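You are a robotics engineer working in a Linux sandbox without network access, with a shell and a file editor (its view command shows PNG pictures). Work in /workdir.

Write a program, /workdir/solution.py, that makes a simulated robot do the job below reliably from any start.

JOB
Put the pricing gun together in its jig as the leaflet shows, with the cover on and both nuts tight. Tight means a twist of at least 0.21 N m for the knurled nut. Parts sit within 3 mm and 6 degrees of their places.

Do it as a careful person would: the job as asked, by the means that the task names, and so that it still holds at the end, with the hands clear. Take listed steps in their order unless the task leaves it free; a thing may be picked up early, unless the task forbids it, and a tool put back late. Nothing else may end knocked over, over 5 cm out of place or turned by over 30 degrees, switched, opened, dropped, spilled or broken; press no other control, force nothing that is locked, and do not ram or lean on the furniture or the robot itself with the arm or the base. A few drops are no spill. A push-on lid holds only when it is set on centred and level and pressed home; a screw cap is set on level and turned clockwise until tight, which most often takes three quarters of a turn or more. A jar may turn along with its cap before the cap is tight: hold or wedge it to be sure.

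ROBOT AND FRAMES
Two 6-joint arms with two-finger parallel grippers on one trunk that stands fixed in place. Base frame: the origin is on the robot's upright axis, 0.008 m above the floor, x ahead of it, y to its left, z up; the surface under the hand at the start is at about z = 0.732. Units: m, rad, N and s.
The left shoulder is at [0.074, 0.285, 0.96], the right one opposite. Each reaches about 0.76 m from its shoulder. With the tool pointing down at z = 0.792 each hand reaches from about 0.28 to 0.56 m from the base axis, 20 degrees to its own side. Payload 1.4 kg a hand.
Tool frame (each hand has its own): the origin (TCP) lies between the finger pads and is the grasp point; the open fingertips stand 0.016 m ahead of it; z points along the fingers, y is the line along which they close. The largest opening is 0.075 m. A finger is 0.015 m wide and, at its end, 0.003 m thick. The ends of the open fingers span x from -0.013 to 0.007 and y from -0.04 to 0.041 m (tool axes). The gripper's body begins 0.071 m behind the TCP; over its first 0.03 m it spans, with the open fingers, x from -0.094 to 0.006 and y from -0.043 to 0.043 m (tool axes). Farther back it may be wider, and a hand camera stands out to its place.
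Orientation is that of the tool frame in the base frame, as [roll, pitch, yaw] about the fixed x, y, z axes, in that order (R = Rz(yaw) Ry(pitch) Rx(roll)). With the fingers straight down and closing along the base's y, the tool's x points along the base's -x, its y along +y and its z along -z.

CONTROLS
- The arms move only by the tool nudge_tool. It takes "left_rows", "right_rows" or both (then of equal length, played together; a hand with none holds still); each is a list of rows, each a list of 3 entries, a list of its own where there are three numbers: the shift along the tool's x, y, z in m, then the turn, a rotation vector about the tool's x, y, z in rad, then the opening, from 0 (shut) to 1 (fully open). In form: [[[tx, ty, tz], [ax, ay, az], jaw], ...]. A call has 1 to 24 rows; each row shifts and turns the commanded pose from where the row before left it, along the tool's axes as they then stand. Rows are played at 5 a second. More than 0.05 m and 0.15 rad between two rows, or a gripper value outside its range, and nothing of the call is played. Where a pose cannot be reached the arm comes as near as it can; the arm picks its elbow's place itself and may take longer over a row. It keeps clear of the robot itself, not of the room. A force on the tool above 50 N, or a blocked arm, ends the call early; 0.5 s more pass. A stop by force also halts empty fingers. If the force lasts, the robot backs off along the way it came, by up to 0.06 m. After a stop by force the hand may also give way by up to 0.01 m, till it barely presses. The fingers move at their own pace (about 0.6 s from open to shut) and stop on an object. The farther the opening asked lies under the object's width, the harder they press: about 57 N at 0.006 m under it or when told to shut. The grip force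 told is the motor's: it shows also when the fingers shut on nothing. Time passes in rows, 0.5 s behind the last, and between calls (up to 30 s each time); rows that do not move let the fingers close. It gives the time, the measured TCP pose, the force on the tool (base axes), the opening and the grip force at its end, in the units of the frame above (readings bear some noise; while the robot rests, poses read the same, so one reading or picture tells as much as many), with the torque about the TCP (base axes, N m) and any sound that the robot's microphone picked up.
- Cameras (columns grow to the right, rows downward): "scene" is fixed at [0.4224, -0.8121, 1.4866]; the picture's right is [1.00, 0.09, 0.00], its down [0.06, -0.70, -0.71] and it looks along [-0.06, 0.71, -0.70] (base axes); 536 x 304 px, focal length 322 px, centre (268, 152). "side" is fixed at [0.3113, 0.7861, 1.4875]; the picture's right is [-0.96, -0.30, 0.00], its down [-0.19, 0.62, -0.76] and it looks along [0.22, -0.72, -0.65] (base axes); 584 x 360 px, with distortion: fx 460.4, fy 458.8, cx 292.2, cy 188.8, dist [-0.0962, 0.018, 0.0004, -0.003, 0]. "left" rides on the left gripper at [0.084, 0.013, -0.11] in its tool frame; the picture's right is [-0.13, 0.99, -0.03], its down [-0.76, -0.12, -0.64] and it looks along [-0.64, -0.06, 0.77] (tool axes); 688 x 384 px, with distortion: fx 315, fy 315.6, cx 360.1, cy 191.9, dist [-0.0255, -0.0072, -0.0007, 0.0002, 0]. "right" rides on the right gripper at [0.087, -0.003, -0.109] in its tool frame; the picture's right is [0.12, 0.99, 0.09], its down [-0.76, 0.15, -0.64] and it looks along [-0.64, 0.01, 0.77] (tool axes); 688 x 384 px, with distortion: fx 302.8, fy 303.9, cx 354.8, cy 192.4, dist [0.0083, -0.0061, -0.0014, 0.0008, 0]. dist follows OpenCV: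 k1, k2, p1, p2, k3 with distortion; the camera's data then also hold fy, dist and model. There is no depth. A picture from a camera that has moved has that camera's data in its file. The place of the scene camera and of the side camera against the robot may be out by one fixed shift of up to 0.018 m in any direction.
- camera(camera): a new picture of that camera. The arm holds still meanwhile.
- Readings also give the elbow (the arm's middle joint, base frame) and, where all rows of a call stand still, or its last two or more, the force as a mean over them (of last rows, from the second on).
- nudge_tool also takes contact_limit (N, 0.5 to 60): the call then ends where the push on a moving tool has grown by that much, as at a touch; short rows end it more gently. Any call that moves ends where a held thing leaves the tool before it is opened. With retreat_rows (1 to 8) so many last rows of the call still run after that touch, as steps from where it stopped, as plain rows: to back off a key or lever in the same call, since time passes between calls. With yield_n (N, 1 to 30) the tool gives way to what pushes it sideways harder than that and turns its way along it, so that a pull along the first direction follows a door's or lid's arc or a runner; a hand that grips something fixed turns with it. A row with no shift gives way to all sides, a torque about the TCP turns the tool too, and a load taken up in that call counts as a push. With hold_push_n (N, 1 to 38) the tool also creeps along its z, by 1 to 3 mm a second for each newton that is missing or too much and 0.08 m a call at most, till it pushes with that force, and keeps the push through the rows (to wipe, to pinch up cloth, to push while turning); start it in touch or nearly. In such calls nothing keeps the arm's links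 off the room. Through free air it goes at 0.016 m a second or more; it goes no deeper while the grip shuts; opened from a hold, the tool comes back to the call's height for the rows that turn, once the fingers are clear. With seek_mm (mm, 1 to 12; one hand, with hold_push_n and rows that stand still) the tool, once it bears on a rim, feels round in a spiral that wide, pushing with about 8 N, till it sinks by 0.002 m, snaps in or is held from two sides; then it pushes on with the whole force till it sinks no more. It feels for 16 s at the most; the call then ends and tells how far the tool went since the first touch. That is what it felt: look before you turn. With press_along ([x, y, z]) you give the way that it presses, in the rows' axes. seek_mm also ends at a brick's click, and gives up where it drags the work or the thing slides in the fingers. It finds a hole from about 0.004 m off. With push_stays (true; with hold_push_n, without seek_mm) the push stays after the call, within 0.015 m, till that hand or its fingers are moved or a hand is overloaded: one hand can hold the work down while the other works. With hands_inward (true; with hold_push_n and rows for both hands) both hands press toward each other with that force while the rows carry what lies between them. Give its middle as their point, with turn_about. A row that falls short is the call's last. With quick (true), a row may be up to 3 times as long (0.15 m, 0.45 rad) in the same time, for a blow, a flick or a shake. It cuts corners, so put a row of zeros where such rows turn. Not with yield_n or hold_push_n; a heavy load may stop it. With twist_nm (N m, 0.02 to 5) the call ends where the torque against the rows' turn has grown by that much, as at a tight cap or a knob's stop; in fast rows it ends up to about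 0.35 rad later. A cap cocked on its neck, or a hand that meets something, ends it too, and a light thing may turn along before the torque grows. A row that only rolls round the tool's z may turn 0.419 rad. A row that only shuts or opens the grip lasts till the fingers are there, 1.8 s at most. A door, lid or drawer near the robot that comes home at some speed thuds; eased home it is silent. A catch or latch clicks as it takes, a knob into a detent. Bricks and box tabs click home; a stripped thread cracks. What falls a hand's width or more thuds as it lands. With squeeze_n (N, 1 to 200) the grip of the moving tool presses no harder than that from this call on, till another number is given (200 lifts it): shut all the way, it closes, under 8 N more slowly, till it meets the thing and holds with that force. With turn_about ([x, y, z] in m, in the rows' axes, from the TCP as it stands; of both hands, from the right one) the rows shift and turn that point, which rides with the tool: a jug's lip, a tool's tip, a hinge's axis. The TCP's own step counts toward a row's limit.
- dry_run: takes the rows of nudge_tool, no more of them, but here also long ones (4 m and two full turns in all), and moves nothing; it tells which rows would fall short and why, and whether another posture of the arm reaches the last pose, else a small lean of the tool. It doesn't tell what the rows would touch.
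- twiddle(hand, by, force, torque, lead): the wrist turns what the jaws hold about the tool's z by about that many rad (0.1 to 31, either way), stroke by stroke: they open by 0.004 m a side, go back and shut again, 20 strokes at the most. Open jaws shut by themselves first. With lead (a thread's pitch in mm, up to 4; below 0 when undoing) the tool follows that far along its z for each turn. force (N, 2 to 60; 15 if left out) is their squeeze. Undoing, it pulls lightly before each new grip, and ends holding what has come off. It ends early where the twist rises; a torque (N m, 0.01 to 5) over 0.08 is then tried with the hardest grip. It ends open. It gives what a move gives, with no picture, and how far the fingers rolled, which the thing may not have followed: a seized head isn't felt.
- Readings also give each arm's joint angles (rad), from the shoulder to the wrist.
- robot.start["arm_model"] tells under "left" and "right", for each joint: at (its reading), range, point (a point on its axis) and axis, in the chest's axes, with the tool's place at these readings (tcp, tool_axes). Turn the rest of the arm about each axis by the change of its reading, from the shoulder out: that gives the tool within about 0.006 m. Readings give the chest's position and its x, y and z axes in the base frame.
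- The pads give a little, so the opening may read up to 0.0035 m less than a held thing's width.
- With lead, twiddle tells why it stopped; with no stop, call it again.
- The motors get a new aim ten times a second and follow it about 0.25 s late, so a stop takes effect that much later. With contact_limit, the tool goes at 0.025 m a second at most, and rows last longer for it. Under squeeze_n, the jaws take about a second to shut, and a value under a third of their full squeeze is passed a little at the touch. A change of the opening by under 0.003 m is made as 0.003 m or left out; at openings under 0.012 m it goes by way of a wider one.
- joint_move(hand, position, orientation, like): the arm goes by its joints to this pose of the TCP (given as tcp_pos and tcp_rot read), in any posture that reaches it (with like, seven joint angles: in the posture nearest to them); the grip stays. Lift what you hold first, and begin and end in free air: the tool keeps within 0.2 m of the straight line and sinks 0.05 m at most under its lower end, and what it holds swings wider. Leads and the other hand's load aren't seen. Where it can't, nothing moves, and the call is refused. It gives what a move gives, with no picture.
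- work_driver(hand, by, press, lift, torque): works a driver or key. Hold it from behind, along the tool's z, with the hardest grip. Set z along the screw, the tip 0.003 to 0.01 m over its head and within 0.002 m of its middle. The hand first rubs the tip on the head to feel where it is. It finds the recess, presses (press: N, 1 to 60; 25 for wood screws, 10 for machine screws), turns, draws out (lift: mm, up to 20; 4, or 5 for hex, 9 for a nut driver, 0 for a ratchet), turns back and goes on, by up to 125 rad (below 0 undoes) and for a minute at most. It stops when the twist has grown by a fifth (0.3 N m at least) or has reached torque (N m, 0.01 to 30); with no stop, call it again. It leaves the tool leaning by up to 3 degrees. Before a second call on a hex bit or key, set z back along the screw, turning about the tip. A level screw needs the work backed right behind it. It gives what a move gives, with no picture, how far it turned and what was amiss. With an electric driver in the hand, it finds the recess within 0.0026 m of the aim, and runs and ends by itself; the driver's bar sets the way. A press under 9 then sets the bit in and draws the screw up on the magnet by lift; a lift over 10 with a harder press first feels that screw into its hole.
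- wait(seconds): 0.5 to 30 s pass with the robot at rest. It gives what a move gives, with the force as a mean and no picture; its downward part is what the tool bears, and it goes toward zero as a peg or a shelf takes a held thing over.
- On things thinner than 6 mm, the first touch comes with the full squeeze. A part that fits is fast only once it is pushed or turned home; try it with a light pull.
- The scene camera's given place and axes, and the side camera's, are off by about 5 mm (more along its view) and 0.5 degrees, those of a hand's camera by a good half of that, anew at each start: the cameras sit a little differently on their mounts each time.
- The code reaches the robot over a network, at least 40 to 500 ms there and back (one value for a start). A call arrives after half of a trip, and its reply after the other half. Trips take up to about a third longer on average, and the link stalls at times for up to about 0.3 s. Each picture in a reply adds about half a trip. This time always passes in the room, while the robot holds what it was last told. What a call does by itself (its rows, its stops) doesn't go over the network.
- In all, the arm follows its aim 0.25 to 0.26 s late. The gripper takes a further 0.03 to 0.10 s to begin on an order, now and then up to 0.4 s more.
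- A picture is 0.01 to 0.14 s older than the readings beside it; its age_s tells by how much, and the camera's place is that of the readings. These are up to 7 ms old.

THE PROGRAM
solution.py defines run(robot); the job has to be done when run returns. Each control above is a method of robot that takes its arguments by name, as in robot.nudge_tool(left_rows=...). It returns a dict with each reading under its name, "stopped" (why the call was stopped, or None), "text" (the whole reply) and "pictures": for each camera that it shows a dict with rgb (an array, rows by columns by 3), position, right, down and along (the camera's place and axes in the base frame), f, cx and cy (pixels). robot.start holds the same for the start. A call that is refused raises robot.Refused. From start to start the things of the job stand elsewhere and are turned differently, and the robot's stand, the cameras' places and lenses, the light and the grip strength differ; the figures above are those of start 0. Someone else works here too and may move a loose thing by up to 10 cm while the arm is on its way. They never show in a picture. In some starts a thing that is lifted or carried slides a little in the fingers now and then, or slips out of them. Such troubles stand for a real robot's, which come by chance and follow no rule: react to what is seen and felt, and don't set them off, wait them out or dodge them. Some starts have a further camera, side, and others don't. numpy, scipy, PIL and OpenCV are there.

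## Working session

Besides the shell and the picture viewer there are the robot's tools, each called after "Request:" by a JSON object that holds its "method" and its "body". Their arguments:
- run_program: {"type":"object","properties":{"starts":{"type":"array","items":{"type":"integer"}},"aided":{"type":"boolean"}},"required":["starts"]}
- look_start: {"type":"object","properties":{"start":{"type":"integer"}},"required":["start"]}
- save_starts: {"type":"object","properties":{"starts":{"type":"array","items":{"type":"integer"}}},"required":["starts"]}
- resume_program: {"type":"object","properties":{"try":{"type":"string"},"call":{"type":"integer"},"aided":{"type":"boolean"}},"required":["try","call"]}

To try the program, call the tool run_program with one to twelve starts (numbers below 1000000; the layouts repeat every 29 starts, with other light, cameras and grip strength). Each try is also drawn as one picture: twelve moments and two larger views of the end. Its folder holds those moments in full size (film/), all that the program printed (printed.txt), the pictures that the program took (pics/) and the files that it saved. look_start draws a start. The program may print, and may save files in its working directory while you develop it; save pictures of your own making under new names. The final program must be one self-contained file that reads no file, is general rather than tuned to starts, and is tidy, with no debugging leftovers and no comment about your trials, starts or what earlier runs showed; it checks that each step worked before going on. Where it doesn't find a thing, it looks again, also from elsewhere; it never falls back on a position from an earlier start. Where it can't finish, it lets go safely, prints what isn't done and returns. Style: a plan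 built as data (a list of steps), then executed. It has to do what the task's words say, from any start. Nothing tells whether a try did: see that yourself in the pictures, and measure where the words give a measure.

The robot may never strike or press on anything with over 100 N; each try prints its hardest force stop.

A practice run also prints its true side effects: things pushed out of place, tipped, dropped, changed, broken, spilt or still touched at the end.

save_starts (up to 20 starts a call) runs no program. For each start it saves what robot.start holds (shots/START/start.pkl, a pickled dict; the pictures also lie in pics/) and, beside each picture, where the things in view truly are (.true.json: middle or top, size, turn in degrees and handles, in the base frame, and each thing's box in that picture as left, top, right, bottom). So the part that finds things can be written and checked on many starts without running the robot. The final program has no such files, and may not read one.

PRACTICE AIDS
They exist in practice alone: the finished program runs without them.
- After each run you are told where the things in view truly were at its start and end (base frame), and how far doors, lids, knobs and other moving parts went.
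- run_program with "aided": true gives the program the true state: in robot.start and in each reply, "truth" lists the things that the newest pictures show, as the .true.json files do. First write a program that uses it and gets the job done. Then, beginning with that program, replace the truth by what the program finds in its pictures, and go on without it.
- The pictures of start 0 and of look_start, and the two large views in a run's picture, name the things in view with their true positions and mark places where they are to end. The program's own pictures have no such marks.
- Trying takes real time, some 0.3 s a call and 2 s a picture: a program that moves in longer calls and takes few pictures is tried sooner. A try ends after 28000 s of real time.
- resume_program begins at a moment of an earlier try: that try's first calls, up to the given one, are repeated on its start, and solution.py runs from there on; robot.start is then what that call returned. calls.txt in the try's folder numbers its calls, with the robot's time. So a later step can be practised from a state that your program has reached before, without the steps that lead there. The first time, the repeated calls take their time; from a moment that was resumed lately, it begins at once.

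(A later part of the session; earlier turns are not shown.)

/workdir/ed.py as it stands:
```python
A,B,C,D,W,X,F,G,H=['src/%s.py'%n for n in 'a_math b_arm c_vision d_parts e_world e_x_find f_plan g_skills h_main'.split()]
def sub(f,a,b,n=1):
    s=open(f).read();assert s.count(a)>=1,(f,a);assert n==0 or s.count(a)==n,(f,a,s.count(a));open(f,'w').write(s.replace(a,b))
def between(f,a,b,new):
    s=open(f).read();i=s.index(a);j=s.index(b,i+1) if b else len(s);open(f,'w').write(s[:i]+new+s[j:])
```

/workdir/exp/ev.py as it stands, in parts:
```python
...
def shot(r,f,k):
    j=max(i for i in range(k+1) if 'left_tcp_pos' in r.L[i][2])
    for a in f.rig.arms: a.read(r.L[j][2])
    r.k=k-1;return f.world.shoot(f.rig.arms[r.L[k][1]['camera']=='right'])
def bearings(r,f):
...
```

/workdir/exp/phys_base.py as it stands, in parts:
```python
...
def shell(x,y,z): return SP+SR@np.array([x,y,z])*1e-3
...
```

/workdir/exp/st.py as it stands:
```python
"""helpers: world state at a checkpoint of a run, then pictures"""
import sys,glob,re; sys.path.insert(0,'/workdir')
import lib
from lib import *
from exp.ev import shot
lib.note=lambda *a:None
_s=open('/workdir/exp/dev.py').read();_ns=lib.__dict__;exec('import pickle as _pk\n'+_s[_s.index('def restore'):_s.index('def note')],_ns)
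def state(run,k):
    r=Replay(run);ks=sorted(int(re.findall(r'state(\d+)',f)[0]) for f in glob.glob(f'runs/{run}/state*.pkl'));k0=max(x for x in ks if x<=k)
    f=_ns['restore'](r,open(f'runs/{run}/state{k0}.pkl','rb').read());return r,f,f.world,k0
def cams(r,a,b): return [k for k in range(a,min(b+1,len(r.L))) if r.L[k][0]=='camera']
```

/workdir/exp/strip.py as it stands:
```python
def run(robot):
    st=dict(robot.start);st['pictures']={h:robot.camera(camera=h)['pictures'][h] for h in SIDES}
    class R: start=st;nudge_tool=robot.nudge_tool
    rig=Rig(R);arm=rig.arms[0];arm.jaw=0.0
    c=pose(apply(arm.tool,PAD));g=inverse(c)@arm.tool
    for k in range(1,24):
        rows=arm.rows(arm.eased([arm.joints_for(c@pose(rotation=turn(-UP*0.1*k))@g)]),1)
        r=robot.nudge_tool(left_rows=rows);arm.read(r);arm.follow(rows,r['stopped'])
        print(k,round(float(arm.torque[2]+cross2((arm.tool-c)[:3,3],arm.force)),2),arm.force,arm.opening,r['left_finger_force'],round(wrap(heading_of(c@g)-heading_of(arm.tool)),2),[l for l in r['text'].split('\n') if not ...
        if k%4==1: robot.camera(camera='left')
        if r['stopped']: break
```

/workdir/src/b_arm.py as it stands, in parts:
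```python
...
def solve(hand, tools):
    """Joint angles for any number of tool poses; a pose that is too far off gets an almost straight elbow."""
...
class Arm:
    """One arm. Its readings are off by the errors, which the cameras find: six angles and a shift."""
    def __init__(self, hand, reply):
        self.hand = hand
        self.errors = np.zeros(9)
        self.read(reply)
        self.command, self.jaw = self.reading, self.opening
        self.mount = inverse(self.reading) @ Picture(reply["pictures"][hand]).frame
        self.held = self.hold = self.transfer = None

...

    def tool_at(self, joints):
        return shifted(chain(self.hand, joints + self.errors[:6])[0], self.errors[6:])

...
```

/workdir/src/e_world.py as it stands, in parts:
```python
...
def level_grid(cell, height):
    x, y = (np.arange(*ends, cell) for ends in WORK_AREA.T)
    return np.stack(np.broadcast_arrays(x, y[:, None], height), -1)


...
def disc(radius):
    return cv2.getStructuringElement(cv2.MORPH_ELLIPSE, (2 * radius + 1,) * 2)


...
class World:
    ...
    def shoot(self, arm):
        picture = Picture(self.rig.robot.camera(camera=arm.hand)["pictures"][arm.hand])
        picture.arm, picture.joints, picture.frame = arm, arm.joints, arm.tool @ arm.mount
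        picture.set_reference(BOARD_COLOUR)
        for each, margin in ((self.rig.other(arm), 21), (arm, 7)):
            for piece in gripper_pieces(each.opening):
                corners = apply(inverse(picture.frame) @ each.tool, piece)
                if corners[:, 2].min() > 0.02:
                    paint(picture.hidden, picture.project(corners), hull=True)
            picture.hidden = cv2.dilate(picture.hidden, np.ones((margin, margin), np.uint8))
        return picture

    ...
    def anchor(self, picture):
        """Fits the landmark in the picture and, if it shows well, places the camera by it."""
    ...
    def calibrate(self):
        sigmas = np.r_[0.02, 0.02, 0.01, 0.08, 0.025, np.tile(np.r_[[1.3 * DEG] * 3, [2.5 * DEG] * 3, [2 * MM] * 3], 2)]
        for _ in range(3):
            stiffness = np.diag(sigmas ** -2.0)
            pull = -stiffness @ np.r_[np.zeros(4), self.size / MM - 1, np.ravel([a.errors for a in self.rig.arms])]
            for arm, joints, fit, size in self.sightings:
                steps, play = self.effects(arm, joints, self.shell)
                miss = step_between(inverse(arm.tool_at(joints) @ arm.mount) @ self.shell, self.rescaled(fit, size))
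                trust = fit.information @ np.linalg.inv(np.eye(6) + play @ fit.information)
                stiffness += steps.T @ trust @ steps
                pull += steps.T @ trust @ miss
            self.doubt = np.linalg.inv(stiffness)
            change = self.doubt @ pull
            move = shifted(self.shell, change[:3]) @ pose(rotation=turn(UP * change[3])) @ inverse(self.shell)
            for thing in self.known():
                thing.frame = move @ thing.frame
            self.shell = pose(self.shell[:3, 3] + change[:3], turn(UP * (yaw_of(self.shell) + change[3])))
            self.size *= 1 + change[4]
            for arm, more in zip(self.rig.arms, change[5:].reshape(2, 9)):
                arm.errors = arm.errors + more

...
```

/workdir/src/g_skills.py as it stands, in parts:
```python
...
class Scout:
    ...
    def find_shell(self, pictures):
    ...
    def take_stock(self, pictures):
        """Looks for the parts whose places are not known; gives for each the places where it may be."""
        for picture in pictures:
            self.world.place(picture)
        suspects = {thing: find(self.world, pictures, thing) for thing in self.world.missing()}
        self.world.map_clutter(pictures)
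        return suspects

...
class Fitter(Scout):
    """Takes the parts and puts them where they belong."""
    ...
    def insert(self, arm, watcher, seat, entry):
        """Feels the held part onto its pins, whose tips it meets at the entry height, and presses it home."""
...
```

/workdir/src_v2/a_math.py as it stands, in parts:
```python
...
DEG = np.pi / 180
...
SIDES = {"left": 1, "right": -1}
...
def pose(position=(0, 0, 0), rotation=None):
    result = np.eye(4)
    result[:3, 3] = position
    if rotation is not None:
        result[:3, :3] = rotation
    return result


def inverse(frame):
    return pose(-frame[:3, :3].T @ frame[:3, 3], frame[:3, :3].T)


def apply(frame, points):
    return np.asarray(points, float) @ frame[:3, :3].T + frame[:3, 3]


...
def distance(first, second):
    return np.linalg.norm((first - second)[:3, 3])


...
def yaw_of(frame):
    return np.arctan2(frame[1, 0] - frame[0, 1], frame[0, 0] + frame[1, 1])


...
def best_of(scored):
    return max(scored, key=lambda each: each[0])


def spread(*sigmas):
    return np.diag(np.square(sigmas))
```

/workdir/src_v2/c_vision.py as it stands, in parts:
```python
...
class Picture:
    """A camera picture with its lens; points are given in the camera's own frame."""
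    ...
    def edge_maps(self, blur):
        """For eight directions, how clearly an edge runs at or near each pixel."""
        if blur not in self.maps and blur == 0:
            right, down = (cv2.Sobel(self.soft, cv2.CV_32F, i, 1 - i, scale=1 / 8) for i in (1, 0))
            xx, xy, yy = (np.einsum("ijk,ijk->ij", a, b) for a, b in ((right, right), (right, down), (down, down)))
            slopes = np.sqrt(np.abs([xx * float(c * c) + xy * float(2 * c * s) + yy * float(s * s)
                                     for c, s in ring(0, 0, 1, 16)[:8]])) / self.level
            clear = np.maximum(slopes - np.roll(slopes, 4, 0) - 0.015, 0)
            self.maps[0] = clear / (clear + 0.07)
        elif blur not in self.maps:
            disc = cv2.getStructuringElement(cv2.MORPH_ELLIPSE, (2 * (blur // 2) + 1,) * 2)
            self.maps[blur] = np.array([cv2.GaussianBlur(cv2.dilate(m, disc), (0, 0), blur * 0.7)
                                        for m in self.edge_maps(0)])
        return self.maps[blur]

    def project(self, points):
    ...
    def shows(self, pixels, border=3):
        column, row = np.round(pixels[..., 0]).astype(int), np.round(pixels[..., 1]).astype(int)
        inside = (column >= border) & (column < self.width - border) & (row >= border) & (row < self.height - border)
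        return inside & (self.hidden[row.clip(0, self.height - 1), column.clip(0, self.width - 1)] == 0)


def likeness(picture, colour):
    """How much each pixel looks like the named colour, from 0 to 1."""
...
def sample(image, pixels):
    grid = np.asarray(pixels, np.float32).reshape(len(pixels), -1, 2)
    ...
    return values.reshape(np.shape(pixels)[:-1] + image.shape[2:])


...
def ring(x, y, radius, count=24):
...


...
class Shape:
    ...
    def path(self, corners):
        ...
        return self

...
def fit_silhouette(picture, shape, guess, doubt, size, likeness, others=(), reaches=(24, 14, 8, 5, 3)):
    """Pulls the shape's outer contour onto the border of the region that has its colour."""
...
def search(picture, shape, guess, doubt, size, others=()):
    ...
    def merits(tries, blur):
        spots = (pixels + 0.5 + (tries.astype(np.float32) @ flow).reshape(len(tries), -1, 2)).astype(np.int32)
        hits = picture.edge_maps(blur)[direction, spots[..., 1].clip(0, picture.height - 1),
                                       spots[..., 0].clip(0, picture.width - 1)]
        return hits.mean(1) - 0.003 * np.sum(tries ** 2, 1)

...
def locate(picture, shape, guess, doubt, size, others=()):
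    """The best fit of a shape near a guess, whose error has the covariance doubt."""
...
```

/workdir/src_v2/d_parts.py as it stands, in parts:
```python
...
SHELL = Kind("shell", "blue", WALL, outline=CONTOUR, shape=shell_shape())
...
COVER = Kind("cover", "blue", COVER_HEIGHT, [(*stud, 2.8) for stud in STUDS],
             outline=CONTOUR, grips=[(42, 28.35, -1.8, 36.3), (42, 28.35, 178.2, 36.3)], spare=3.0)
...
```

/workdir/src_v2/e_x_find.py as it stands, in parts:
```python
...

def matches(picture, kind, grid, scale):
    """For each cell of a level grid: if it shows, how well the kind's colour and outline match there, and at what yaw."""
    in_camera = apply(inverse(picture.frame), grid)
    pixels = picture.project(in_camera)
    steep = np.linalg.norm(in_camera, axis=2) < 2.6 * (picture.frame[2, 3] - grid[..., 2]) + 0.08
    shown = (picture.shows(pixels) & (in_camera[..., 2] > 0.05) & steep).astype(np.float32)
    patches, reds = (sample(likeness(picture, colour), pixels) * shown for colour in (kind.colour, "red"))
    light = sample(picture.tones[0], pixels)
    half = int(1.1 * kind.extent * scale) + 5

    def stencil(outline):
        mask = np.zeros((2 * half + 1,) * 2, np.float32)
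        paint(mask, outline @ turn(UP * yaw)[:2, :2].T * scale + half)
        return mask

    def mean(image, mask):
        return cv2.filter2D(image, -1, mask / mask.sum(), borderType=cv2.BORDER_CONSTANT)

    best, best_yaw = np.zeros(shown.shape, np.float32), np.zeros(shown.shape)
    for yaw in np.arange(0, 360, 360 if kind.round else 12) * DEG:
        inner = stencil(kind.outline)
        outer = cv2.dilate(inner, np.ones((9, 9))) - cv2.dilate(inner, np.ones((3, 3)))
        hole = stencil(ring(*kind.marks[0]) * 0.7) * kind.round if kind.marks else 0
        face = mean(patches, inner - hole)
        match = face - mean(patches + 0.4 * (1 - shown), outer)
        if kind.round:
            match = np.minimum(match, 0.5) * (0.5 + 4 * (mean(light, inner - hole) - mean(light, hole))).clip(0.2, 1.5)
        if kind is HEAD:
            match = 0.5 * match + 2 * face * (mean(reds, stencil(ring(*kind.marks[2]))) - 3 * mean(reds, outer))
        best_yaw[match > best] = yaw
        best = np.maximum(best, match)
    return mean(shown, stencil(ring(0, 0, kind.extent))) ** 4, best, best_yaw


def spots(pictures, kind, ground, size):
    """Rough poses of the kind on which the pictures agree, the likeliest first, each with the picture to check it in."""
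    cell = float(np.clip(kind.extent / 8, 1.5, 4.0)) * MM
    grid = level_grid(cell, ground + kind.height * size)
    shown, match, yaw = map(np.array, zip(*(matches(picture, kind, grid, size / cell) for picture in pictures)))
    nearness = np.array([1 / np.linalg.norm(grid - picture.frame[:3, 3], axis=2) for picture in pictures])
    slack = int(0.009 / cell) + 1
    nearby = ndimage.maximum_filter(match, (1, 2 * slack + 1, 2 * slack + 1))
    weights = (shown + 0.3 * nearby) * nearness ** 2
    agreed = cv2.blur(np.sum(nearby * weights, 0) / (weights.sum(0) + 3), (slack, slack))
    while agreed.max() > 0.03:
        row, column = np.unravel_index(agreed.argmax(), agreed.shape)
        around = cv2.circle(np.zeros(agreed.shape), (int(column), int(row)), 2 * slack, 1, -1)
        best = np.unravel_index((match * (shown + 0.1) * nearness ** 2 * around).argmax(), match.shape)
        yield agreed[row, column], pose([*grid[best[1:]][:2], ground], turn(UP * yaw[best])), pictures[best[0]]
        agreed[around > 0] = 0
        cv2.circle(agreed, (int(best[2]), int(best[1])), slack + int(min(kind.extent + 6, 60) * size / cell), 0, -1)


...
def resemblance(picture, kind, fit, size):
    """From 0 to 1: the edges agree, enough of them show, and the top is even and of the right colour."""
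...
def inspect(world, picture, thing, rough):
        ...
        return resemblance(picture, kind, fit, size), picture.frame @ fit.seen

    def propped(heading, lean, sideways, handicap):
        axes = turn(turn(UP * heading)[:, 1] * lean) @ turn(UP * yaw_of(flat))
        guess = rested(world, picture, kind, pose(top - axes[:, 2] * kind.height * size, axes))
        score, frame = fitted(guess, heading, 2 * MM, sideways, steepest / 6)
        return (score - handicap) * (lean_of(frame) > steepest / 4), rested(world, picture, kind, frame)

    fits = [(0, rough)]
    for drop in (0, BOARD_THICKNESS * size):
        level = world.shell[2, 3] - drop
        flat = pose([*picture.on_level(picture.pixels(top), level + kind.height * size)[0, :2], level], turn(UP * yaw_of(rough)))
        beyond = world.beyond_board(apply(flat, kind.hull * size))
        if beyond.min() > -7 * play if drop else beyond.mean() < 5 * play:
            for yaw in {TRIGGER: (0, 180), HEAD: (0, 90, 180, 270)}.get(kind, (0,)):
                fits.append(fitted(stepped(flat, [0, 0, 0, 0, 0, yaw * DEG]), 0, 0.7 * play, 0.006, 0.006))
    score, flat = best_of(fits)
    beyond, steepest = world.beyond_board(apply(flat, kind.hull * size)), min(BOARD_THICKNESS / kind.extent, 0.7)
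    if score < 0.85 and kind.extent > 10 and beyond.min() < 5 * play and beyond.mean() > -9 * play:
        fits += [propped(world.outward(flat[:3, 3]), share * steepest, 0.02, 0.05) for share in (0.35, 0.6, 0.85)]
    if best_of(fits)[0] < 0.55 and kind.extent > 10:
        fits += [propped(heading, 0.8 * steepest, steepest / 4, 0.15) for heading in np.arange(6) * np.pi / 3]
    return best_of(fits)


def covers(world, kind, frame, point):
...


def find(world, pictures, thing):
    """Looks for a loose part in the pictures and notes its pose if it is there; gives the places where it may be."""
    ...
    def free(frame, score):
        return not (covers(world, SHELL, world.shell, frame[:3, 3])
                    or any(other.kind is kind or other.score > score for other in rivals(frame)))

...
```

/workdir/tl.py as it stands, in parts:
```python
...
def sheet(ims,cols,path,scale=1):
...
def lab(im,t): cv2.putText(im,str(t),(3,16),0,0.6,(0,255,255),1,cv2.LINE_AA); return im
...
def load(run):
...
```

View /workdir/v/a.png

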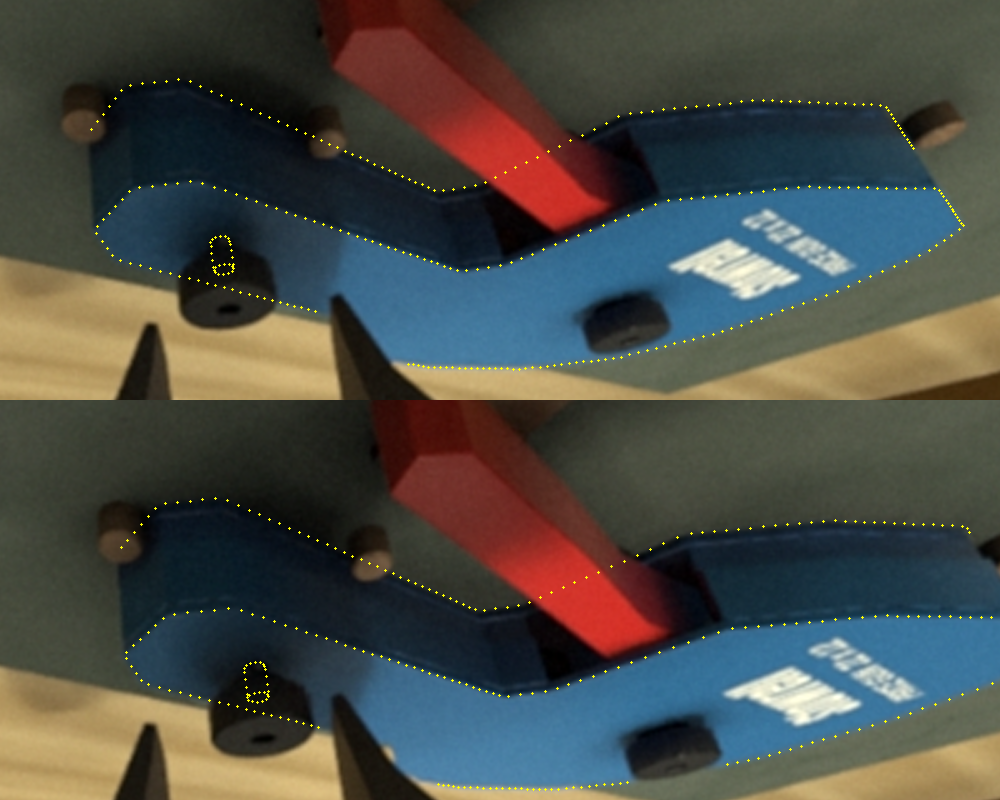

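```bash
cd /workdir && export OMP_NUM_THREADS=1 && python - <<'E'
from exp.st import *
def cam(p):
    l,_,r=np.linalg.svd(np.column_stack([p['right'],p['down'],p['along']]));return pose(p['position'],l@r)
def rd(o,h): return pose(o[h+'_tcp_pos'],Rotation.from_euler('xyz',o[h+'_tcp_rot']).as_matrix())
for d in sorted(glob.glob('runs/023_*')+glob.glob('runs/020_*')):
    try:L=pickle.load(open(d+'/log.pkl','rb'))
    except: continue
    M={h:inverse(rd(L[0][2],h))@cam(L[0][2]['pictures'][h]) for h in SIDES};out=[]
    for k,(n,a,o) in enumerate(L):
        if n!='camera': last=o;continue
        h=a['camera'];e=(cam(o['pictures'][h])@inverse(M[h])-rd(last,h))[:3,3]*1e3;out.append((np.linalg.norm(e),k,e))
    out.sort(key=lambda x:-x[0]);print(d[-2:],'median %.1f'%np.median([x[0] for x in out]),[(k,e.round(1).tolist()) for _,k,e in out[:3]])
L=pickle.load(open('runs/023_start80/log.pkl','rb'));print(L[300][2]['pictures'],L[300][2]['text'][:300])
E
```

```text
65 median 0.4 [(72, [-1.9, 1.6, -1.3]), (36, [1.0, 1.6, 0.7]), (19, [1.1, 1.6, -0.3])]
66 median 0.6 [(122, [1.2, -1.8, -0.4]), (304, [1.3, -1.7, -0.2]), (63, [1.5, 1.4, -0.2])]
67 median 0.4 [(256, [-1.9, -0.3, -2.2]), (252, [-0.2, 1.3, -1.9]), (6, [1.0, -1.6, -0.2])]
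68 median 0.5 [(187, [0.3, -1.4, -0.2]), (9, [-0.1, -1.3, -0.3]), (181, [-0.8, 0.6, -0.6])]
69 median 0.5 [(587, [1.2, 1.2, 1.7]), (592, [-1.0, 1.8, 0.9]), (642, [-0.2, 2.2, -0.2])]
70 median 0.5 [(121, [1.6, 0.4, 3.3]), (334, [-1.5, -0.8, -2.5]), (15, [-0.3, -2.6, -0.3])]
71 median 0.4 [(282, [-0.7, 1.0, -0.2]), (173, [-0.6, 0.1, -1.1]), (17, [0.6, 0.9, 0.3])]
72 median 0.5 [(52, [1.9, 0.1, -1.1]), (191, [-1.5, 0.7, -1.0]), (110, [-1.0, -0.3, -1.5])]
73 median 0.5 [(502, [-1.0, 3.0, 1.2]), (129, [-2.0, 2.4, 0.4]), (470, [-0.4, 2.2, 0.2])]
74 median 0.5 [(372, [-0.1, -2.3, 1.3]), (266, [0.9, 0.1, 2.2]), (283, [0.8, 1.7, -0.4])]
75 median 0.5 [(146, [-1.7, 1.5, -0.7]), (130, [-1.4, 1.2, -1.2]), (81, [1.8, -0.9, 0.4])]
76 median 0.5 [(40, [-2.5, -0.4, -3.4]), (246, [-0.3, -2.1, 1.4]), (93, [-0.7, 2.3, -0.0])]
77 median 0.5 [(303, [1.0, -1.6, 0.1]), (263, [0.6, -1.5, -0.9]), (151, [0.3, -1.7, -0.5])]
78 median 0.4 [(53, [-1.2, 1.2, -1.7]), (259, [-0.9, -1.3, -1.5]), (24, [0.2, -0.3, -1.2])]
79 median 0.4 [(218, [0.3, 1.8, -0.2]), (423, [-0.1, 1.4, -0.6]), (351, [-0.4, 1.3, 0.0])]
80 median 0.4 [(300, [1.0, -1.6, 1.9]), (351, [-1.3, 0.7, -1.7]), (333, [-1.1, 0.7, -1.7])]
81 median 0.3 [(132, [-1.3, 1.9, 0.3]), (245, [0.2, 1.3, 0.1]), (161, [-0.6, 1.1, -0.2])]
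82 median 0.5 [(290, [-0.8, 1.9, -0.2]), (31, [-0.6, -1.8, -0.7]), (40, [-1.1, -0.3, -0.8])]
84 median 0.6 [(185, [-0.9, -1.4, -0.0]), (15, [0.8, 0.7, 0.8]), (205, [0.6, -1.2, 0.1])]
85 median 0.4 [(203, [0.7, -1.7, 0.2]), (365, [-0.9, 1.2, -0.4]), (24, [0.4, -0.0, -1.5])]
86 median 0.4 [(216, [-1.4, 1.6, -1.9]), (101, [-0.1, 1.7, 0.6]), (134, [1.0, -0.9, 0.9])]
{'left': {'position': array([ 0.429, -0.066,  0.846]), 'right': array([-0.539,  0.834,  0.113]), 'down': array([0.357, 0.105, 0.928]), 'along': array([ 0.762,  0.541, -0.355]), 'f': 251.6, 'cx': 332.9, 'cy': 186.5, 'fy': 251.8, 'dist': array([0.036, 0.003, 0.001, 0.001, 0.   ]), 'model': 'radial', 'age_s': 0.042}} taken
```

```bash
cd /workdir && export OMP_NUM_THREADS=1 && ls runs/023_start83/pics | tr '\n' ' ' | cut -c1-600; echo; cat runs/023_start83/printed.txt; tail -3 runs/023_start83/calls.txt; python - <<'E'
from ed import *
sub(B,'''        self.mount = inverse(self.reading) @ Picture(reply["pictures"][hand]).frame
''','''        self.mount = self.bracket = inverse(self.reading) @ Picture(reply["pictures"][hand]).frame
''')
sub(B,'''    def tool_at(self, joints):''','''    def has_rested(self, picture):
        """Takes a fresh reading from the place of the camera, and tells if the arm has stood still since the last one."""
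        before, self.reading = self.reading, picture.frame @ inverse(self.bracket)
        self.joints = solve(self.hand, self.reading)
        return distance(before, self.reading) < 0.0013

    def tool_at(self, joints):''')
sub(W,'''        picture = Picture(self.rig.robot.camera(camera=arm.hand)["pictures"][arm.hand])
''','''        for _ in range(3):
            picture = Picture(self.rig.robot.camera(camera=arm.hand)["pictures"][arm.hand])
            if arm.has_rested(picture):
                break
''')
sub('exp/ev.py','''    r.k=k-1;return f.world.shoot(f.rig.arms[r.L[k][1]['camera']=='right'])''','''    a=f.rig.arms[r.L[k][1]['camera']=='right'];a.has_rested(Picture(dict(r.L[k][2]['pictures'][a.hand],rgb=np.zeros((4,4,3)))))
    r.k=k-1;return f.world.shoot(a)''')
E
cat > /tmp/r83.py <<'E'
from exp.st import *
import json,faulthandler,time,resource;faulthandler.enable()
d='runs/023_start83/pics/'
def P(f): return dict(json.load(open(f[:-4]+'.json')),rgb=cv2.imread(f)[...,::-1].copy())
print(list(json.load(open(d+'000_left.json'))))
E
cp /tmp/r83.py exp/r83.py; python exp/r83.py 2>&1 | tail -3 || true; PYTHONPATH=. python exp/r83.py; free -g | head -2
```

```text
000_left.json 000_left.png 000_right.json 000_right.png 000_scene.json 000_scene.png 000_side.json 000_side.png 002_left.json 002_left.png 003_right.json 003_right.png 005_left.json 005_left.png 006_right.json 006_right.png 009_left.json 009_left.png 010_right.json 010_right.png 012_left.json 012_left.png 013_right.json 013_right.png 017_left.json 017_left.png 019_left.json 019_left.png 022_left.json 022_left.png 026_right.json 026_right.png 028_right.json 028_right.png 031_right.json 031_right.png 

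find the jig and the parts
24 32.1 s camera
25 35.3 s nudge_tool
26 35.3 s camera
['position', 'right', 'down', 'along', 'f', 'cx', 'cy', 'fy', 'dist', 'model', 'age_s']
               total        used        free      shared  buff/cache   available
Mem:               3           0           3           0           0           3Traceback (most recent call last):
  File "/workdir/exp/r83.py", line 1, in <module>
    from exp.st import *
  File "/workdir/exp/st.py", line 3, in <module>
    import lib
  File "/workdir/lib.py", line 2, in <module>
    for _f in sorted(_g.glob('/workdir/src/*.py')): exec(compile(open(_f).read(),_f,'exec'))
                                                    ~~~~^^^^^^^^^^^^^^^^^^^^^^^^^^^^^^^^^^^^
  File "/workdir/src/a_math.py", line 3, in <module>
    import cv2
ModuleNotFoundError: No module named 'cv2'
```

Request:
{"method": "save_starts", "body": {"starts": [83]}}

```text
shots/83: start.pkl, pics/000_scene.true.json, pics/000_right.true.json, pics/000_left.true.json, pics/000_side.true.json
```

```bash
cd /workdir && export OMP_NUM_THREADS=1 && cat > exp/r83.py <<'E'
import sys;sys.path.insert(0,'/workdir')
from exp.st import *
import json,faulthandler,time,resource;faulthandler.enable();faulthandler.dump_traceback_later(100,exit=True)
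d='runs/023_start83/pics/'
def P(f): return dict(json.load(open(f[:-4]+'.json')),rgb=cv2.imread(f)[...,::-1].copy())
F=[f for f in sorted(glob.glob(d+'*.png')) if '/000' not in f]
class R:
    start=start(83);i=0
    def camera(s,camera): return dict(pictures={camera:P(F[s.i])})
r=R();f=Fitter(r);W=f.world;Q=[]
for i,n in enumerate(F):
    r.i=i
    for a in f.rig.arms: a.opening=0.003
    if i<8 and i%2==0: f.rig.arms[1].has_rested(Picture(P(F[i+1])))
    Q.append(W.shoot(f.rig.arms['right' in n]))
f.find_shell(Q[:8])
for p in Q: W.anchor(p)
lib.note=lambda *a:print(*a,round(time.process_time()),resource.getrusage(0).ru_maxrss//1000,'MB',flush=True)
f.take_stock(Q[:8])
E
python exp/r83.py 2>&1 | tail -22 | cut -c1-170
```

```text
find cover [0.89, 0.22, 0.14] (array([324.806, 196.251, 742.592]), -97, 0) 7 575 MB
find trigger [1.0, 0.0] (array([422.594, 302.388, 742.267]), -70, 0) 8 576 MB
find label roll [0.83, 0.09, 0.06] (array([ 292.054, -260.649,  743.857]), 0, 0) 9 587 MB
find print head [0.96, 0.84, 0.0] (array([534.347, 268.965, 742.161]), -8, 0) 12 594 MB
find feed wheel [0.83, 0.32, 0.23] (array([ 400.955, -137.086,  742.155]), 0, 0) 13 649 MB
find ink roller [0.95, 0.0] (array([556.031, -72.63 , 734.012]), 0, 0) 14 724 MB
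find guide roller [0.77, 0.43, 0.39] (array([ 456.582, -326.119,  733.553]), 0, 0) 15 724 MB
find nut [0.91, 0.0] (array([ 483.2  , -196.282,  742.292]), 0, 0) 16 724 MB
find nut [0.95, 0.0] (array([ 567.422, -212.801,  733.783]), 0, 0) 17 724 MB
```

```bash
cd /workdir && export OMP_NUM_THREADS=1 && python - <<'E'
from ed import *
sub(C,'self.maps[0] = clear / (clear + 0.07)','self.maps[0] = (255 * clear / (clear + 0.07)).astype(np.uint8)')
sub(C,'return hits.mean(1) - 0.003','return hits.mean(1) / 255 - 0.003')
sub(X,'best, best_yaw = np.zeros(shown.shape, np.float32), np.zeros(shown.shape)','best, best_yaw = np.zeros((2,) + shown.shape, np.float32)')
sub(X,'nearness = np.array([1 / np.linalg.norm(grid - picture.frame[:3, 3], axis=2) for picture in pictures])','nearness = np.float32([1 / np.linalg.norm(grid - picture.frame[:3, 3], axis=2) for picture in pictures])')
E
python exp/r83.py 2>&1 | tail -9 | cut -c1-170; grep find runs/023_start86/dbg.txt | head -12 | cut -c1-140; python - <<'E'
import tl,cv2
L=tl.load('023_start86');M=tl.load('023_start85')
f=lambda L,k:tl.lab(cv2.imread(list(L[k][2]['pictures'].values())[0]['file']),k)
ks=[k for k in range(196,215) if M[k][0]=='camera' and M[k][1]['camera']=='left']
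tl.sheet([f(L,2),f(L,11),f(M,ks[0]),f(M,ks[3])],2,'v/a.png',0.7)
print([t for t in M[ks[0]][2]['truth'] if 'cover' in t['name']],[t for t in L[11][2]['truth'] if 'cover' in t['name']])
E
awk '$1>=196' runs/023_start85/dbg.txt | grep -E "find|sight" | grep -v None | head -12 | cut -c1-140
```

```text
find cover [0.89, 0.21, 0.14] (array([324.831, 196.27 , 742.572]), -97, 0) 7 361 MB
find trigger [1.0, 0.0] (array([422.712, 302.184, 742.134]), -70, 0) 8 362 MB
find label roll [0.82, 0.32, 0.06] (array([ 292.132, -260.75 ,  743.81 ]), 0, 0) 9 362 MB
find print head [0.96, 0.84, 0.0] (array([534.453, 268.997, 742.092]), -8, 0) 12 362 MB
find feed wheel [0.83, 0.31, 0.22] (array([ 401.033, -137.147,  742.109]), 0, 0) 14 398 MB
find ink roller [0.97, 0.0] (array([556.177, -72.671, 733.942]), 0, 0) 15 457 MB
find guide roller [0.94, 0.0] (array([ 456.142, -325.916,  733.387]), 0, 0) 15 457 MB
find nut [0.91, 0.0] (array([ 483.312, -196.368,  742.246]), 0, 0) 16 457 MB
find nut [0.94, 0.0] (array([ 567.57 , -212.868,  733.743]), 0, 0) 17 457 MB
0 STEP find the jig and the parts 0.0
26 find cover [0.13, 0.12, 0.1] (array([502.55,  20.85, 756.88]), -61, 0)
26 find trigger [0.98, 0.0] (array([549.36, 278.48, 755.73]), -126, 1)
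26 find label roll [0.94, 0.0] (array([ 337.94, -236.53,  758.7 ]), 0, 0)
26 find print head [0.83, 0.26, 0.26] (array([572.84, 162.12, 747.67]), 14, 0)
26 find feed wheel [0.87, 0.33, 0.24] (array([ 309.45, -321.13,  748.08]), 0, 0)
26 find ink roller [0.92, 0.0] (array([ 491.29, -233.85,  756.95]), 0, 0)
26 find guide roller [0.84, 0.25, 0.24] (array([ 499.32, -332.46,  748.15]), 0, 0)
26 find nut [0.96, 0.63, 0.0] (array([ 371.84, -309.61,  748.31]), 0, 0)
26 find nut [0.8, 0.63, 0.61] (array([ 408.49, -207.79,  757.26]), 0, 0)
39 find cover [0.2, 0.19, 0.15] (array([307.31, 293.9 , 757.24]), 71, 0)
42 find cover [0.1, 0.06, 0.04] (array([348.34, 125.96, 757.1 ]), -65, 0)
[{'name': 'pricing gun cover', 'centre': [0.367, 0.147, 0.768], 'size': [0.247, 0.132, 0.018], 'yaw': -96.0, 'tilt': 14, 'foot_top_z': [0.734, 0.802]}] [{'name': 'pricing gun cover', 'centre': [0.288, 0.286, 0.766], 'size': [0.249, 0.133, 0.018], 'yaw': 98.0, 'tilt': 0, 'foot_top_z': [0.757, 0.775]}]
209 find cover [0.2, 0.2, 0.15] (array([389.08, 103.23, 741.36]), -120, 0)
212 find cover [0.04, 0.03, 0.0] (array([472.94,   3.42, 741.53]), -124, 0)
214 find cover [0.08, 0.04, 0.02] (array([477.17,   8.69, 741.72]), -105, 0)
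223 find cover [0.33, 0.15, 0.1] (array([371.14, 134.45, 742.01]), -95, 0)
225 find cover [0.08, 0.01, 0.0] (array([434.47,  65.64, 741.25]), -68, 0)
230 find cover [0.2, 0.1, 0.08] (array([387.85, 149.04, 740.99]), -103, 0)
234 find cover [0.06, 0.04, 0.03] (array([793.07, 186.2 , 733.27]), -78, 0)
236 find cover [0.15, 0.13, 0.06] (array([381.46, 255.3 , 741.22]), 95, 0)
240 find cover [0.18, 0.17, 0.13] (array([685.13, 494.42, 734.11]), -149, 0)
253 find cover [0.75, 0.21, 0.17] (array([374.99, 150.38, 748.48]), -96, 11)
256  sight cover 0.37 [-5.15 -0.82 -0.82 -6.32 -0.43  0.55] True
256 find cover [0.2, 0.18, 0.1] (array([376.21, 187.52, 742.23]), -118, 0)
```

View /workdir/v/a.png

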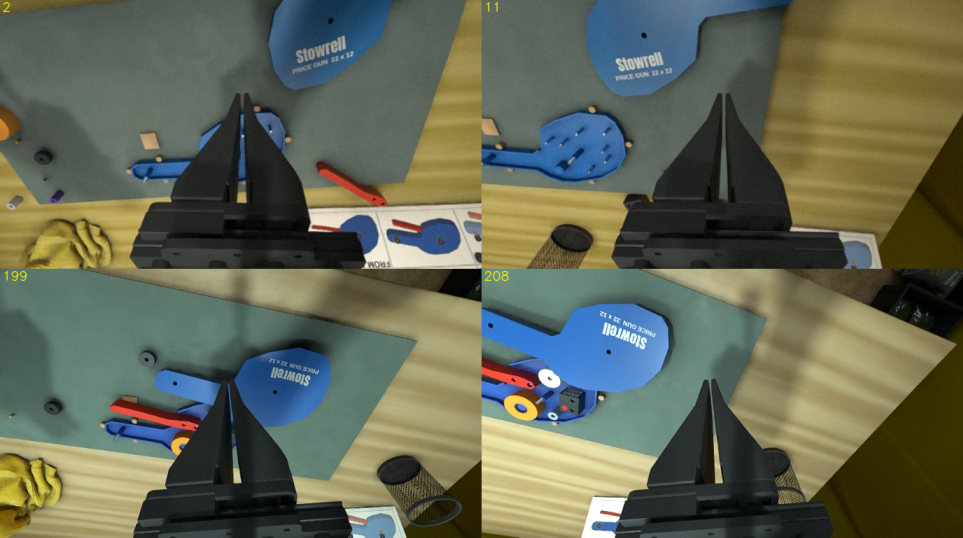

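```bash
cd /workdir && export OMP_NUM_THREADS=1 && grep -H "slipped out" runs/01[3-9]*/dbg.txt runs/02*/dbg.txt | cut -c1-110; grep -E "TROUBLE|!!" runs/018_start62/dbg.txt | head -4 | cut -c1-150; awk '$1>=218 && $1<=228' runs/023_start79/dbg.txt | cut -c1-200; awk '$1>=118 && $1<=145' runs/023_start82/dbg.txt | grep -v " hold" | sed -E 's/ +/ /g' | cut -c1-120; python - <<'E'
from exp.st import *
r,f,W,k0=state('023_start86',26)
P=[shot(r,f,k) for k in cams(r,1,14)[:8]]
for p in P: W.anchor(p)
for m,fr,p in islice(spots(P,COVER,W.shell[2,3],W.size),5): print(round(m,2),fr[:3,3],round(yaw_of(fr)/DEG),P.index(p))
E
```

```text
runs/020_start72/dbg.txt:178 TROUBLE the cover slipped out of the fingers
runs/020_start74/dbg.txt:215 TROUBLE the cover slipped out of the fingers
runs/023_start79/dbg.txt:187 TROUBLE the trigger slipped out of the fingers
runs/023_start85/dbg.txt:196 TROUBLE the cover slipped out of the fingers
258 TROUBLE the trigger does not go on
268 TROUBLE the trigger is not where it was
297 TROUBLE the trigger lies otherwise than it seemed
300 TROUBLE the trigger lies otherwise than it seemed
218   over trigger 0.91 146.0 [-0.15 -0.41 -0.42 -0.17 -0.05  0.23] True
218 STEP put the cover on 299.9
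218 plan cover left 4.98 0.8 False
220  sight cover 1.0 [-0.34 -0.03 -0.17  0.09 -0.06  0.03] True
222  sight cover 1.0 [-0.08 -0.38  0.43  0.    0.03  0.05] True
223  at grip [-1.    0.13 -0.04] [-0.4 -0.5  1. ]
224   !! ['stops so far: 1, the hardest at 50 N', 'stopped in row 1 (left hand): the force on the tool passed its limit at 50 N (the readings are from after the stop); the commanded pose is now the me
224  shut 35.6 36.15
225   hold 0.98 0.39 [-0.52 -0.18 -0.1   0.12 -0.08  0.61]
226   !! ['stops so far: 1, the hardest at 50 N']
227   hold 0.97 0.39 [-0.11 -0.04  0.15  0.01 -0.02 -0.05]
228   !! ['stops so far: 1, the hardest at 50 N']
118 at grip [-0.07 -0.08 -1.53] [0.9 0.2 3.2]
119 shut 14.6 15.46
120 slid? 0.73 0.73 0.82 [-1.72 0.33 2.83 0.08 -2.56 -0.02]
122 hover [ -1.64 -6.12 -34.31] [-0.06 1.38 0.02] True
124 slid? 0.76 0.61 2.04 [-5.17 0.07 2.5 0.23 10.37 -0.07]
124 SLID
124 hover [-3.78 -3.73 1.08] [ -0.36 -11.57 0.08] True
126 slid? 0.65 0.67 0.66 [-1.18 0.11 0.05 0.26 3.22 -0.1 ]
126 hover [-0.09 0.29 3.08] [-0. -1.05 -0.01] True
128 slid? 0.69 0.69 0.19 [-0.58 0.07 0.29 -0.07 1.12 0.03]
128 hover [-0.46 0.65 2.41] [ 0.03 -0.27 -0.01] True
130 slid? 0.93 0.73 2.55 [ 2.7 0.23 2.09 -0.37 -11.73 0.07]
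130 SLID
130 TRY guide roller miss [-2.56 -2.42 8.13] lag [2.02 0.52 5.09] [-1.9 -0.8 0.7]
132 PUSH guide roller miss [-2.68 -2.79 8.95] lag [ 0.9 0.4 16.87] [-4.2 -3.5 4.9]
134 PUSH guide roller miss [-2.86 -3.12 10.08] lag [ 5.6 6.02 21.34] [0.4 0.3 6.1]
136 slid? 0.82 0.69 1.29 [-0.91 0.12 -1.1 -0.03 5.62 0.06]
136 PUSH guide roller miss [-2.99 -2.84 12.11] lag [ 6.33 6.29 24.24] [3. 1.4 6.7]
137 TROUBLE the guide roller does not go on
139 slid? 0.81 0.58 1.19 [-0.74 0.1 -1.17 -0.01 5.26 -0.01]
139 hover [ -0.25 -5.2 -50.04] [ 0.17 1.52 -0.04] True
141 slid? 0.7 0.57 4.72 [-2.88 -0.3 -3.09 0.07 15.41 -0.03]
141 SLID
141 hover [-2.1 0.94 -1.8 ] [ -0.22 -15.34 0.08] True
143 plan guide roller left 15.0 1.37 FalseTraceback (most recent call last):
  File "<stdin>", line 3, in <module>
  File "/workdir/exp/ev.py", line 11, in shot
    a=f.rig.arms[r.L[k][1]['camera']=='right'];a.has_rested(Picture(dict(r.L[k][2]['pictures'][a.hand],rgb=np.zeros((4,4,3)))))
                                               ~~~~~~~~~~~~^^^^^^^^^^^^^^^^^^^^^^^^^^^^^^^^^^^^^^^^^^^^^^^^^^^^^^^^^^^^^^^^^^^^
  File "/workdir/src/b_arm.py", line 90, in has_rested
    before, self.reading = self.reading, picture.frame @ inverse(self.bracket)
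                                                                 ^^^^^^^^^^^^
AttributeError: 'Arm' object has no attribute 'bracket'
```

```bash
cd /workdir && export OMP_NUM_THREADS=1 && python - <<'E'
from ed import *
sub('exp/st.py',";return r,f,f.world,k0","""
    for a in f.rig.arms: a.bracket=Arm(a.hand,r.start).bracket
    return r,f,f.world,k0""")
from exp.st import *
r,f,W,k0=state('023_start86',26)
P=[shot(r,f,k) for k in cams(r,1,14)[:8]]
for p in P: W.anchor(p)
for m,fr,p in islice(spots(P,COVER,W.shell[2,3],W.size),5): print(round(m,2),fr[:3,3],round(yaw_of(fr)/DEG),P.index(p))
for run,name,a,b in(('023_start82','guide',118,143),('023_start76','nut',252,268),('023_start77','nut',200,216),('023_start80','guide',148,165)):
    L=load(run);print(run,[(k,[t['tilt'] for t in L[k][2]['truth'] if name in t['name']]) for k in range(a,b) if L[k][0]=='camera'])
L=load('023_start79')
for k in(223,224): o=L[k][2];print(o['time'],o['left_tcp_pos'],o['left_tcp_rot'],o['left_contact_force'],o['left_torque'],o['left_finger_force'])
for k in(222,225): print([t for t in L[k][2]['truth'] if 'cover' in t['name']])
E
grep -B1 SLID runs/023*/dbg.txt runs/020*/dbg.txt| grep 'slid?' | sed -E 's/ +/ /g' | cut -c1-130;  grep -E "STEP" runs/023_start80/dbg.txt | tr '\n' ' '
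```

```text
0.5 [0.45  0.024 0.756] -96 3
0.35 [0.414 0.156 0.756] 120 6
0.35 [0.438 0.068 0.756] -96 6
0.32 [0.354 0.268 0.756] 48 0
0.31 [0.518 0.076 0.756] -12 3
023_start82 [(120, [0]), (122, [0]), (124, [2]), (126, [9]), (128, [10]), (130, [11]), (132, [11]), (134, [9]), (136, [7]), (139, [6]), (141, [7])]
023_start76 [(253, [0, 0]), (255, [0, 0]), (258, [0, 0]), (260, [0, 0]), (262, [0, 4]), (264, [2, 2]), (266, [2, 2])]
023_start77 [(202, [0, 0]), (204, [0, 0]), (207, [0, 0]), (209, [0, 0]), (211, [3, 0]), (213, [2, 0]), (215, [0, 0])]
023_start80 [(148, [0]), (150, [0]), (153, [0]), (155, [0]), (157, [2]), (162, [0]), (164, [0])]
306.0 [0.297, 0.2076, 0.7758] [3.135, 0.103, 1.506] [-0.4, -0.5, 1.0] [0.03, 0.04, 0.04] 0.1
306.9 [0.297, 0.2072, 0.7757] [3.134, 0.101, 1.506] [0.1, 0.2, -1.2] [0.0, 0.01, 0.0] 60.2
[{'name': 'pricing gun cover', 'centre': [0.273, 0.251, 0.767], 'size': [0.253, 0.136, 0.018], 'yaw': -93.0, 'tilt': 0, 'foot_top_z': [0.758, 0.777]}]
[{'name': 'pricing gun cover', 'centre': [0.273, 0.25, 0.768], 'size': [0.253, 0.136, 0.018], 'yaw': -93.0, 'tilt': 0, 'foot_top_z': [0.758, 0.777]}]
runs/023_start76/dbg.txt-260 slid? 0.74 0.57 1.91 [-5.43 0.17 4.48 -0.15 4.6 0.06]
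runs/023_start77/dbg.txt-207 slid? 0.8 0.66 1.69 [-2.3 -0.45 3.2 -0.27 -3.06 0.07]
runs/023_start80/dbg.txt-155 slid? 0.7 0.56 2.04 [-2.23 0.35 3.82 0.47 2.79 -0.02]
runs/023_start82/dbg.txt-124 slid? 0.76 0.61 2.04 [-5.17 0.07 2.5 0.23 10.37 -0.07]
runs/023_start82/dbg.txt-130 slid? 0.93 0.73 2.55 [ 2.7 0.23 2.09 -0.37 -11.73 0.07]
runs/023_start82/dbg.txt-141 slid? 0.7 0.57 4.72 [-2.88 -0.3 -3.09 0.07 15.41 -0.03]
0 STEP find the jig and the parts 0.0 26 STEP lay the nuts ready 35.1 26 STEP fit the print head 35.1 44 STEP fit the ink roller 72.6 80 STEP fit the feed wheel 116.5 113 STEP fit the label roll 156.9 145 STEP fit the guide roller 198.6 177 STEP fit the trigger 239.2 197 STEP put the cover on 263.1 215 STEP screw on the nut at the head 286.7 272 STEP screw on the nut at the handle 400.0 518 STEP take the hands clear 702.7 
```

```bash
cd /workdir && export OMP_NUM_THREADS=1
grep -n "bracket" src/b_arm.py | head -3; python - <<'E'
from ed import *
between(X,'def matches(','    half = int','''def top_view(picture, colour, grid):
    """For each cell of a level grid: if it shows, how much it looks like the colour and like red, and how light it is."""
    in_camera = apply(inverse(picture.frame), grid)
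    pixels = picture.project(in_camera)
    steep = np.linalg.norm(in_camera, axis=2) < 2.6 * (picture.frame[2, 3] - grid[..., 2]) + 0.08
    shown = (picture.shows(pixels) & (in_camera[..., 2] > 0.05) & steep).astype(np.float32)
    patches, reds = (sample(likeness(picture, name), pixels) * shown for name in (colour, "red"))
    return np.array([shown, patches, reds, sample(picture.tones[0], pixels)])


def mean(image, mask):
    return cv2.filter2D(image, -1, np.float32(mask / mask.sum()), borderType=cv2.BORDER_CONSTANT)


def matches(view, kind, scale):
    """For each cell of a top view: how well the kind's colour and outline match there, and at what yaw."""
    shown, patches, reds, light = view
''')
sub(X,'''    def mean(image, mask):
        return cv2.filter2D(image, -1, mask / mask.sum(), borderType=cv2.BORDER_CONSTANT)

''','')
sub(X,'return mean(shown, stencil(ring(0, 0, kind.extent))) ** 4, best, best_yaw','return best, best_yaw')
sub(X,'''    shown, match, yaw = map(np.array, zip(*(matches(picture, kind, grid, size / cell) for picture in pictures)))
''','''    views = np.array([top_view(picture, kind.colour, grid) for picture in pictures])
    shown = np.array([mean(view[0], disc(int(kind.extent * size / cell))) ** 4 for view in views])
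    if kind is COVER:
        views[:] = views.sum(0) / np.maximum(views[:, 0].sum(0), 1)
    match, yaw = map(np.array, zip(*(matches(view, kind, size / cell) for view in views)))
''')
sub(X,'''(match * (shown + 0.1) * nearness ** 2 * around)''','''(match * (shown + 0.1 * (kind is not COVER)) * nearness ** 2 * around)''')
sub(X,'''    fits = [(0, rough)]
''','''    def anyhow():
        doubt, guess = spread(0.012, 0.012, 0.015, 0.15, 0.12, 0.12), to_camera @ rough
        start = fit_silhouette(picture, kind.shape, guess, doubt, size, likeness(picture, kind.colour))
        fit = locate(picture, kind.shape, start, doubt / 9, size)
        return resemblance(picture, kind, fit, size) - 0.1, picture.frame @ fit.seen

    fits = [(0, rough)]
''')
sub(X,'''    if best_of(fits)[0] < 0.55 and kind.extent > 10:
''','''    if best_of(fits)[0] < 0.8 and kind.extent > 50:
        fits.append(anyhow())
    elif best_of(fits)[0] < 0.55 and kind.extent > 10:
''')
sub(X,'''        return not (covers(world, SHELL, world.shell, frame[:3, 3])
''','''        return not ((kind.extent < 50 or score < 0.6) and covers(world, SHELL, world.shell, frame[:3, 3])
''')
E
cat > exp/cv.py <<'E'
import sys;sys.path.insert(0,'/workdir')
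from exp.st import *
def test(run,a,b,k0=None,idx=0,singles=True):
    r,f,W,_=state(run,k0 or a);t=W.things[idx];name=t.kind.name
    ks=cams(r,a,b);P=[shot(r,f,k) for k in ks]
    for p in P: t.frame=None;W.anchor(p)
    T=[x for k in ks for x in r.L[k][2]['truth'] if name in x['name']][0];print(run,T['centre'],T['yaw'],T['tilt'])
    lib.note=lambda *a:print('  ',*a[2:])
    t.frame=None;find(W,P[:8],t)
    for k,p in list(zip(ks,P))[8:]*singles: t.frame=None;print(k,end='');find(W,[p],t)
    lib.note=lambda *a:None
if __name__=='__main__':
  test('023_start86',1,14,26);test('023_start86',27,44);test('023_start85',197,225,195);test('023_start85',242,258,195)
E
time python exp/cv.py
```

```text
78:        self.mount = self.bracket = inverse(self.reading) @ Picture(reply["pictures"][hand]).frame
90:        before, self.reading = self.reading, picture.frame @ inverse(self.bracket)
023_start86 [0.288, 0.286, 0.766] 98.0 0
   [0.11, 0.0] (array([353.825, 271.177, 756.137]), 32, 0)
023_start86 [0.288, 0.286, 0.766] 98.0 0
   [0.87, 0.68, 0.22] (array([280.507, 289.729, 756.542]), 98, 0)
42   [0.14, 0.13, 0.1] (array([286.462, 189.522, 771.638]), -105, 16)
44   [0.0] None
023_start85 [0.367, 0.147, 0.768] -96.0 14
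   [0.76, 0.2, 0.19] (array([377.083, 151.681, 750.764]), -96, 14)
212   [0.03, 0.0] (array([542.507, 128.22 , 710.321]), 12, 22)
214   [0.01, 0.0, -0.03] (array([466.932, 180.9  , 741.122]), 56, 0)
217   [0.0] None
219   [0.0] None
221   [0.0] None
223   [0.74, 0.18, 0.15] (array([376.408, 151.081, 751.495]), -96, 14)
225   [0.0] None
023_start85 [0.367, 0.147, 0.768] -96.0 14
   [0.86, 0.22, 0.2] (array([374.792, 151.992, 749.181]), -96, 14)
256   [0.18, 0.12, 0.12] (array([395.271, 126.986, 741.727]), -114, 0)
real	0m15.083s
user	0m14.977s
sys	0m0.270s
```

```bash
cd /workdir && export OMP_NUM_THREADS=1 && python - <<'E'
from exp.st import *
r,f,W,k0=state('023_start86',26)
P=[shot(r,f,k) for k in cams(r,1,14)[:8]]
for p in P: W.anchor(p)
g=level_grid(0.004,W.shell[2,3]+0.018);V=np.array([top_view(p,'blue',g) for p in P]);v=V.sum(0)/np.maximum(V[:,0].sum(0),1)
m,y=matches(v,COVER,W.size/0.004)
sheet([(a.clip(0,1)*255).astype(np.uint8) for a in(v[0],v[1],m)],3,'v/a.png',1.6)
for m,fr,p in islice(spots(P,COVER,W.shell[2,3],W.size),5): print(round(m,2),fr[:3,3],round(yaw_of(fr)/DEG),P.index(p))
E
```

```text
0.79 [0.474 0.036 0.756] -72 3
0.57 [0.422 0.14  0.756] 120 6
0.49 [0.39  0.072 0.756] -144 1
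0.47 [0.502 0.104 0.756] 36 3
0.4 [0.354 0.264 0.756] 36 0
```

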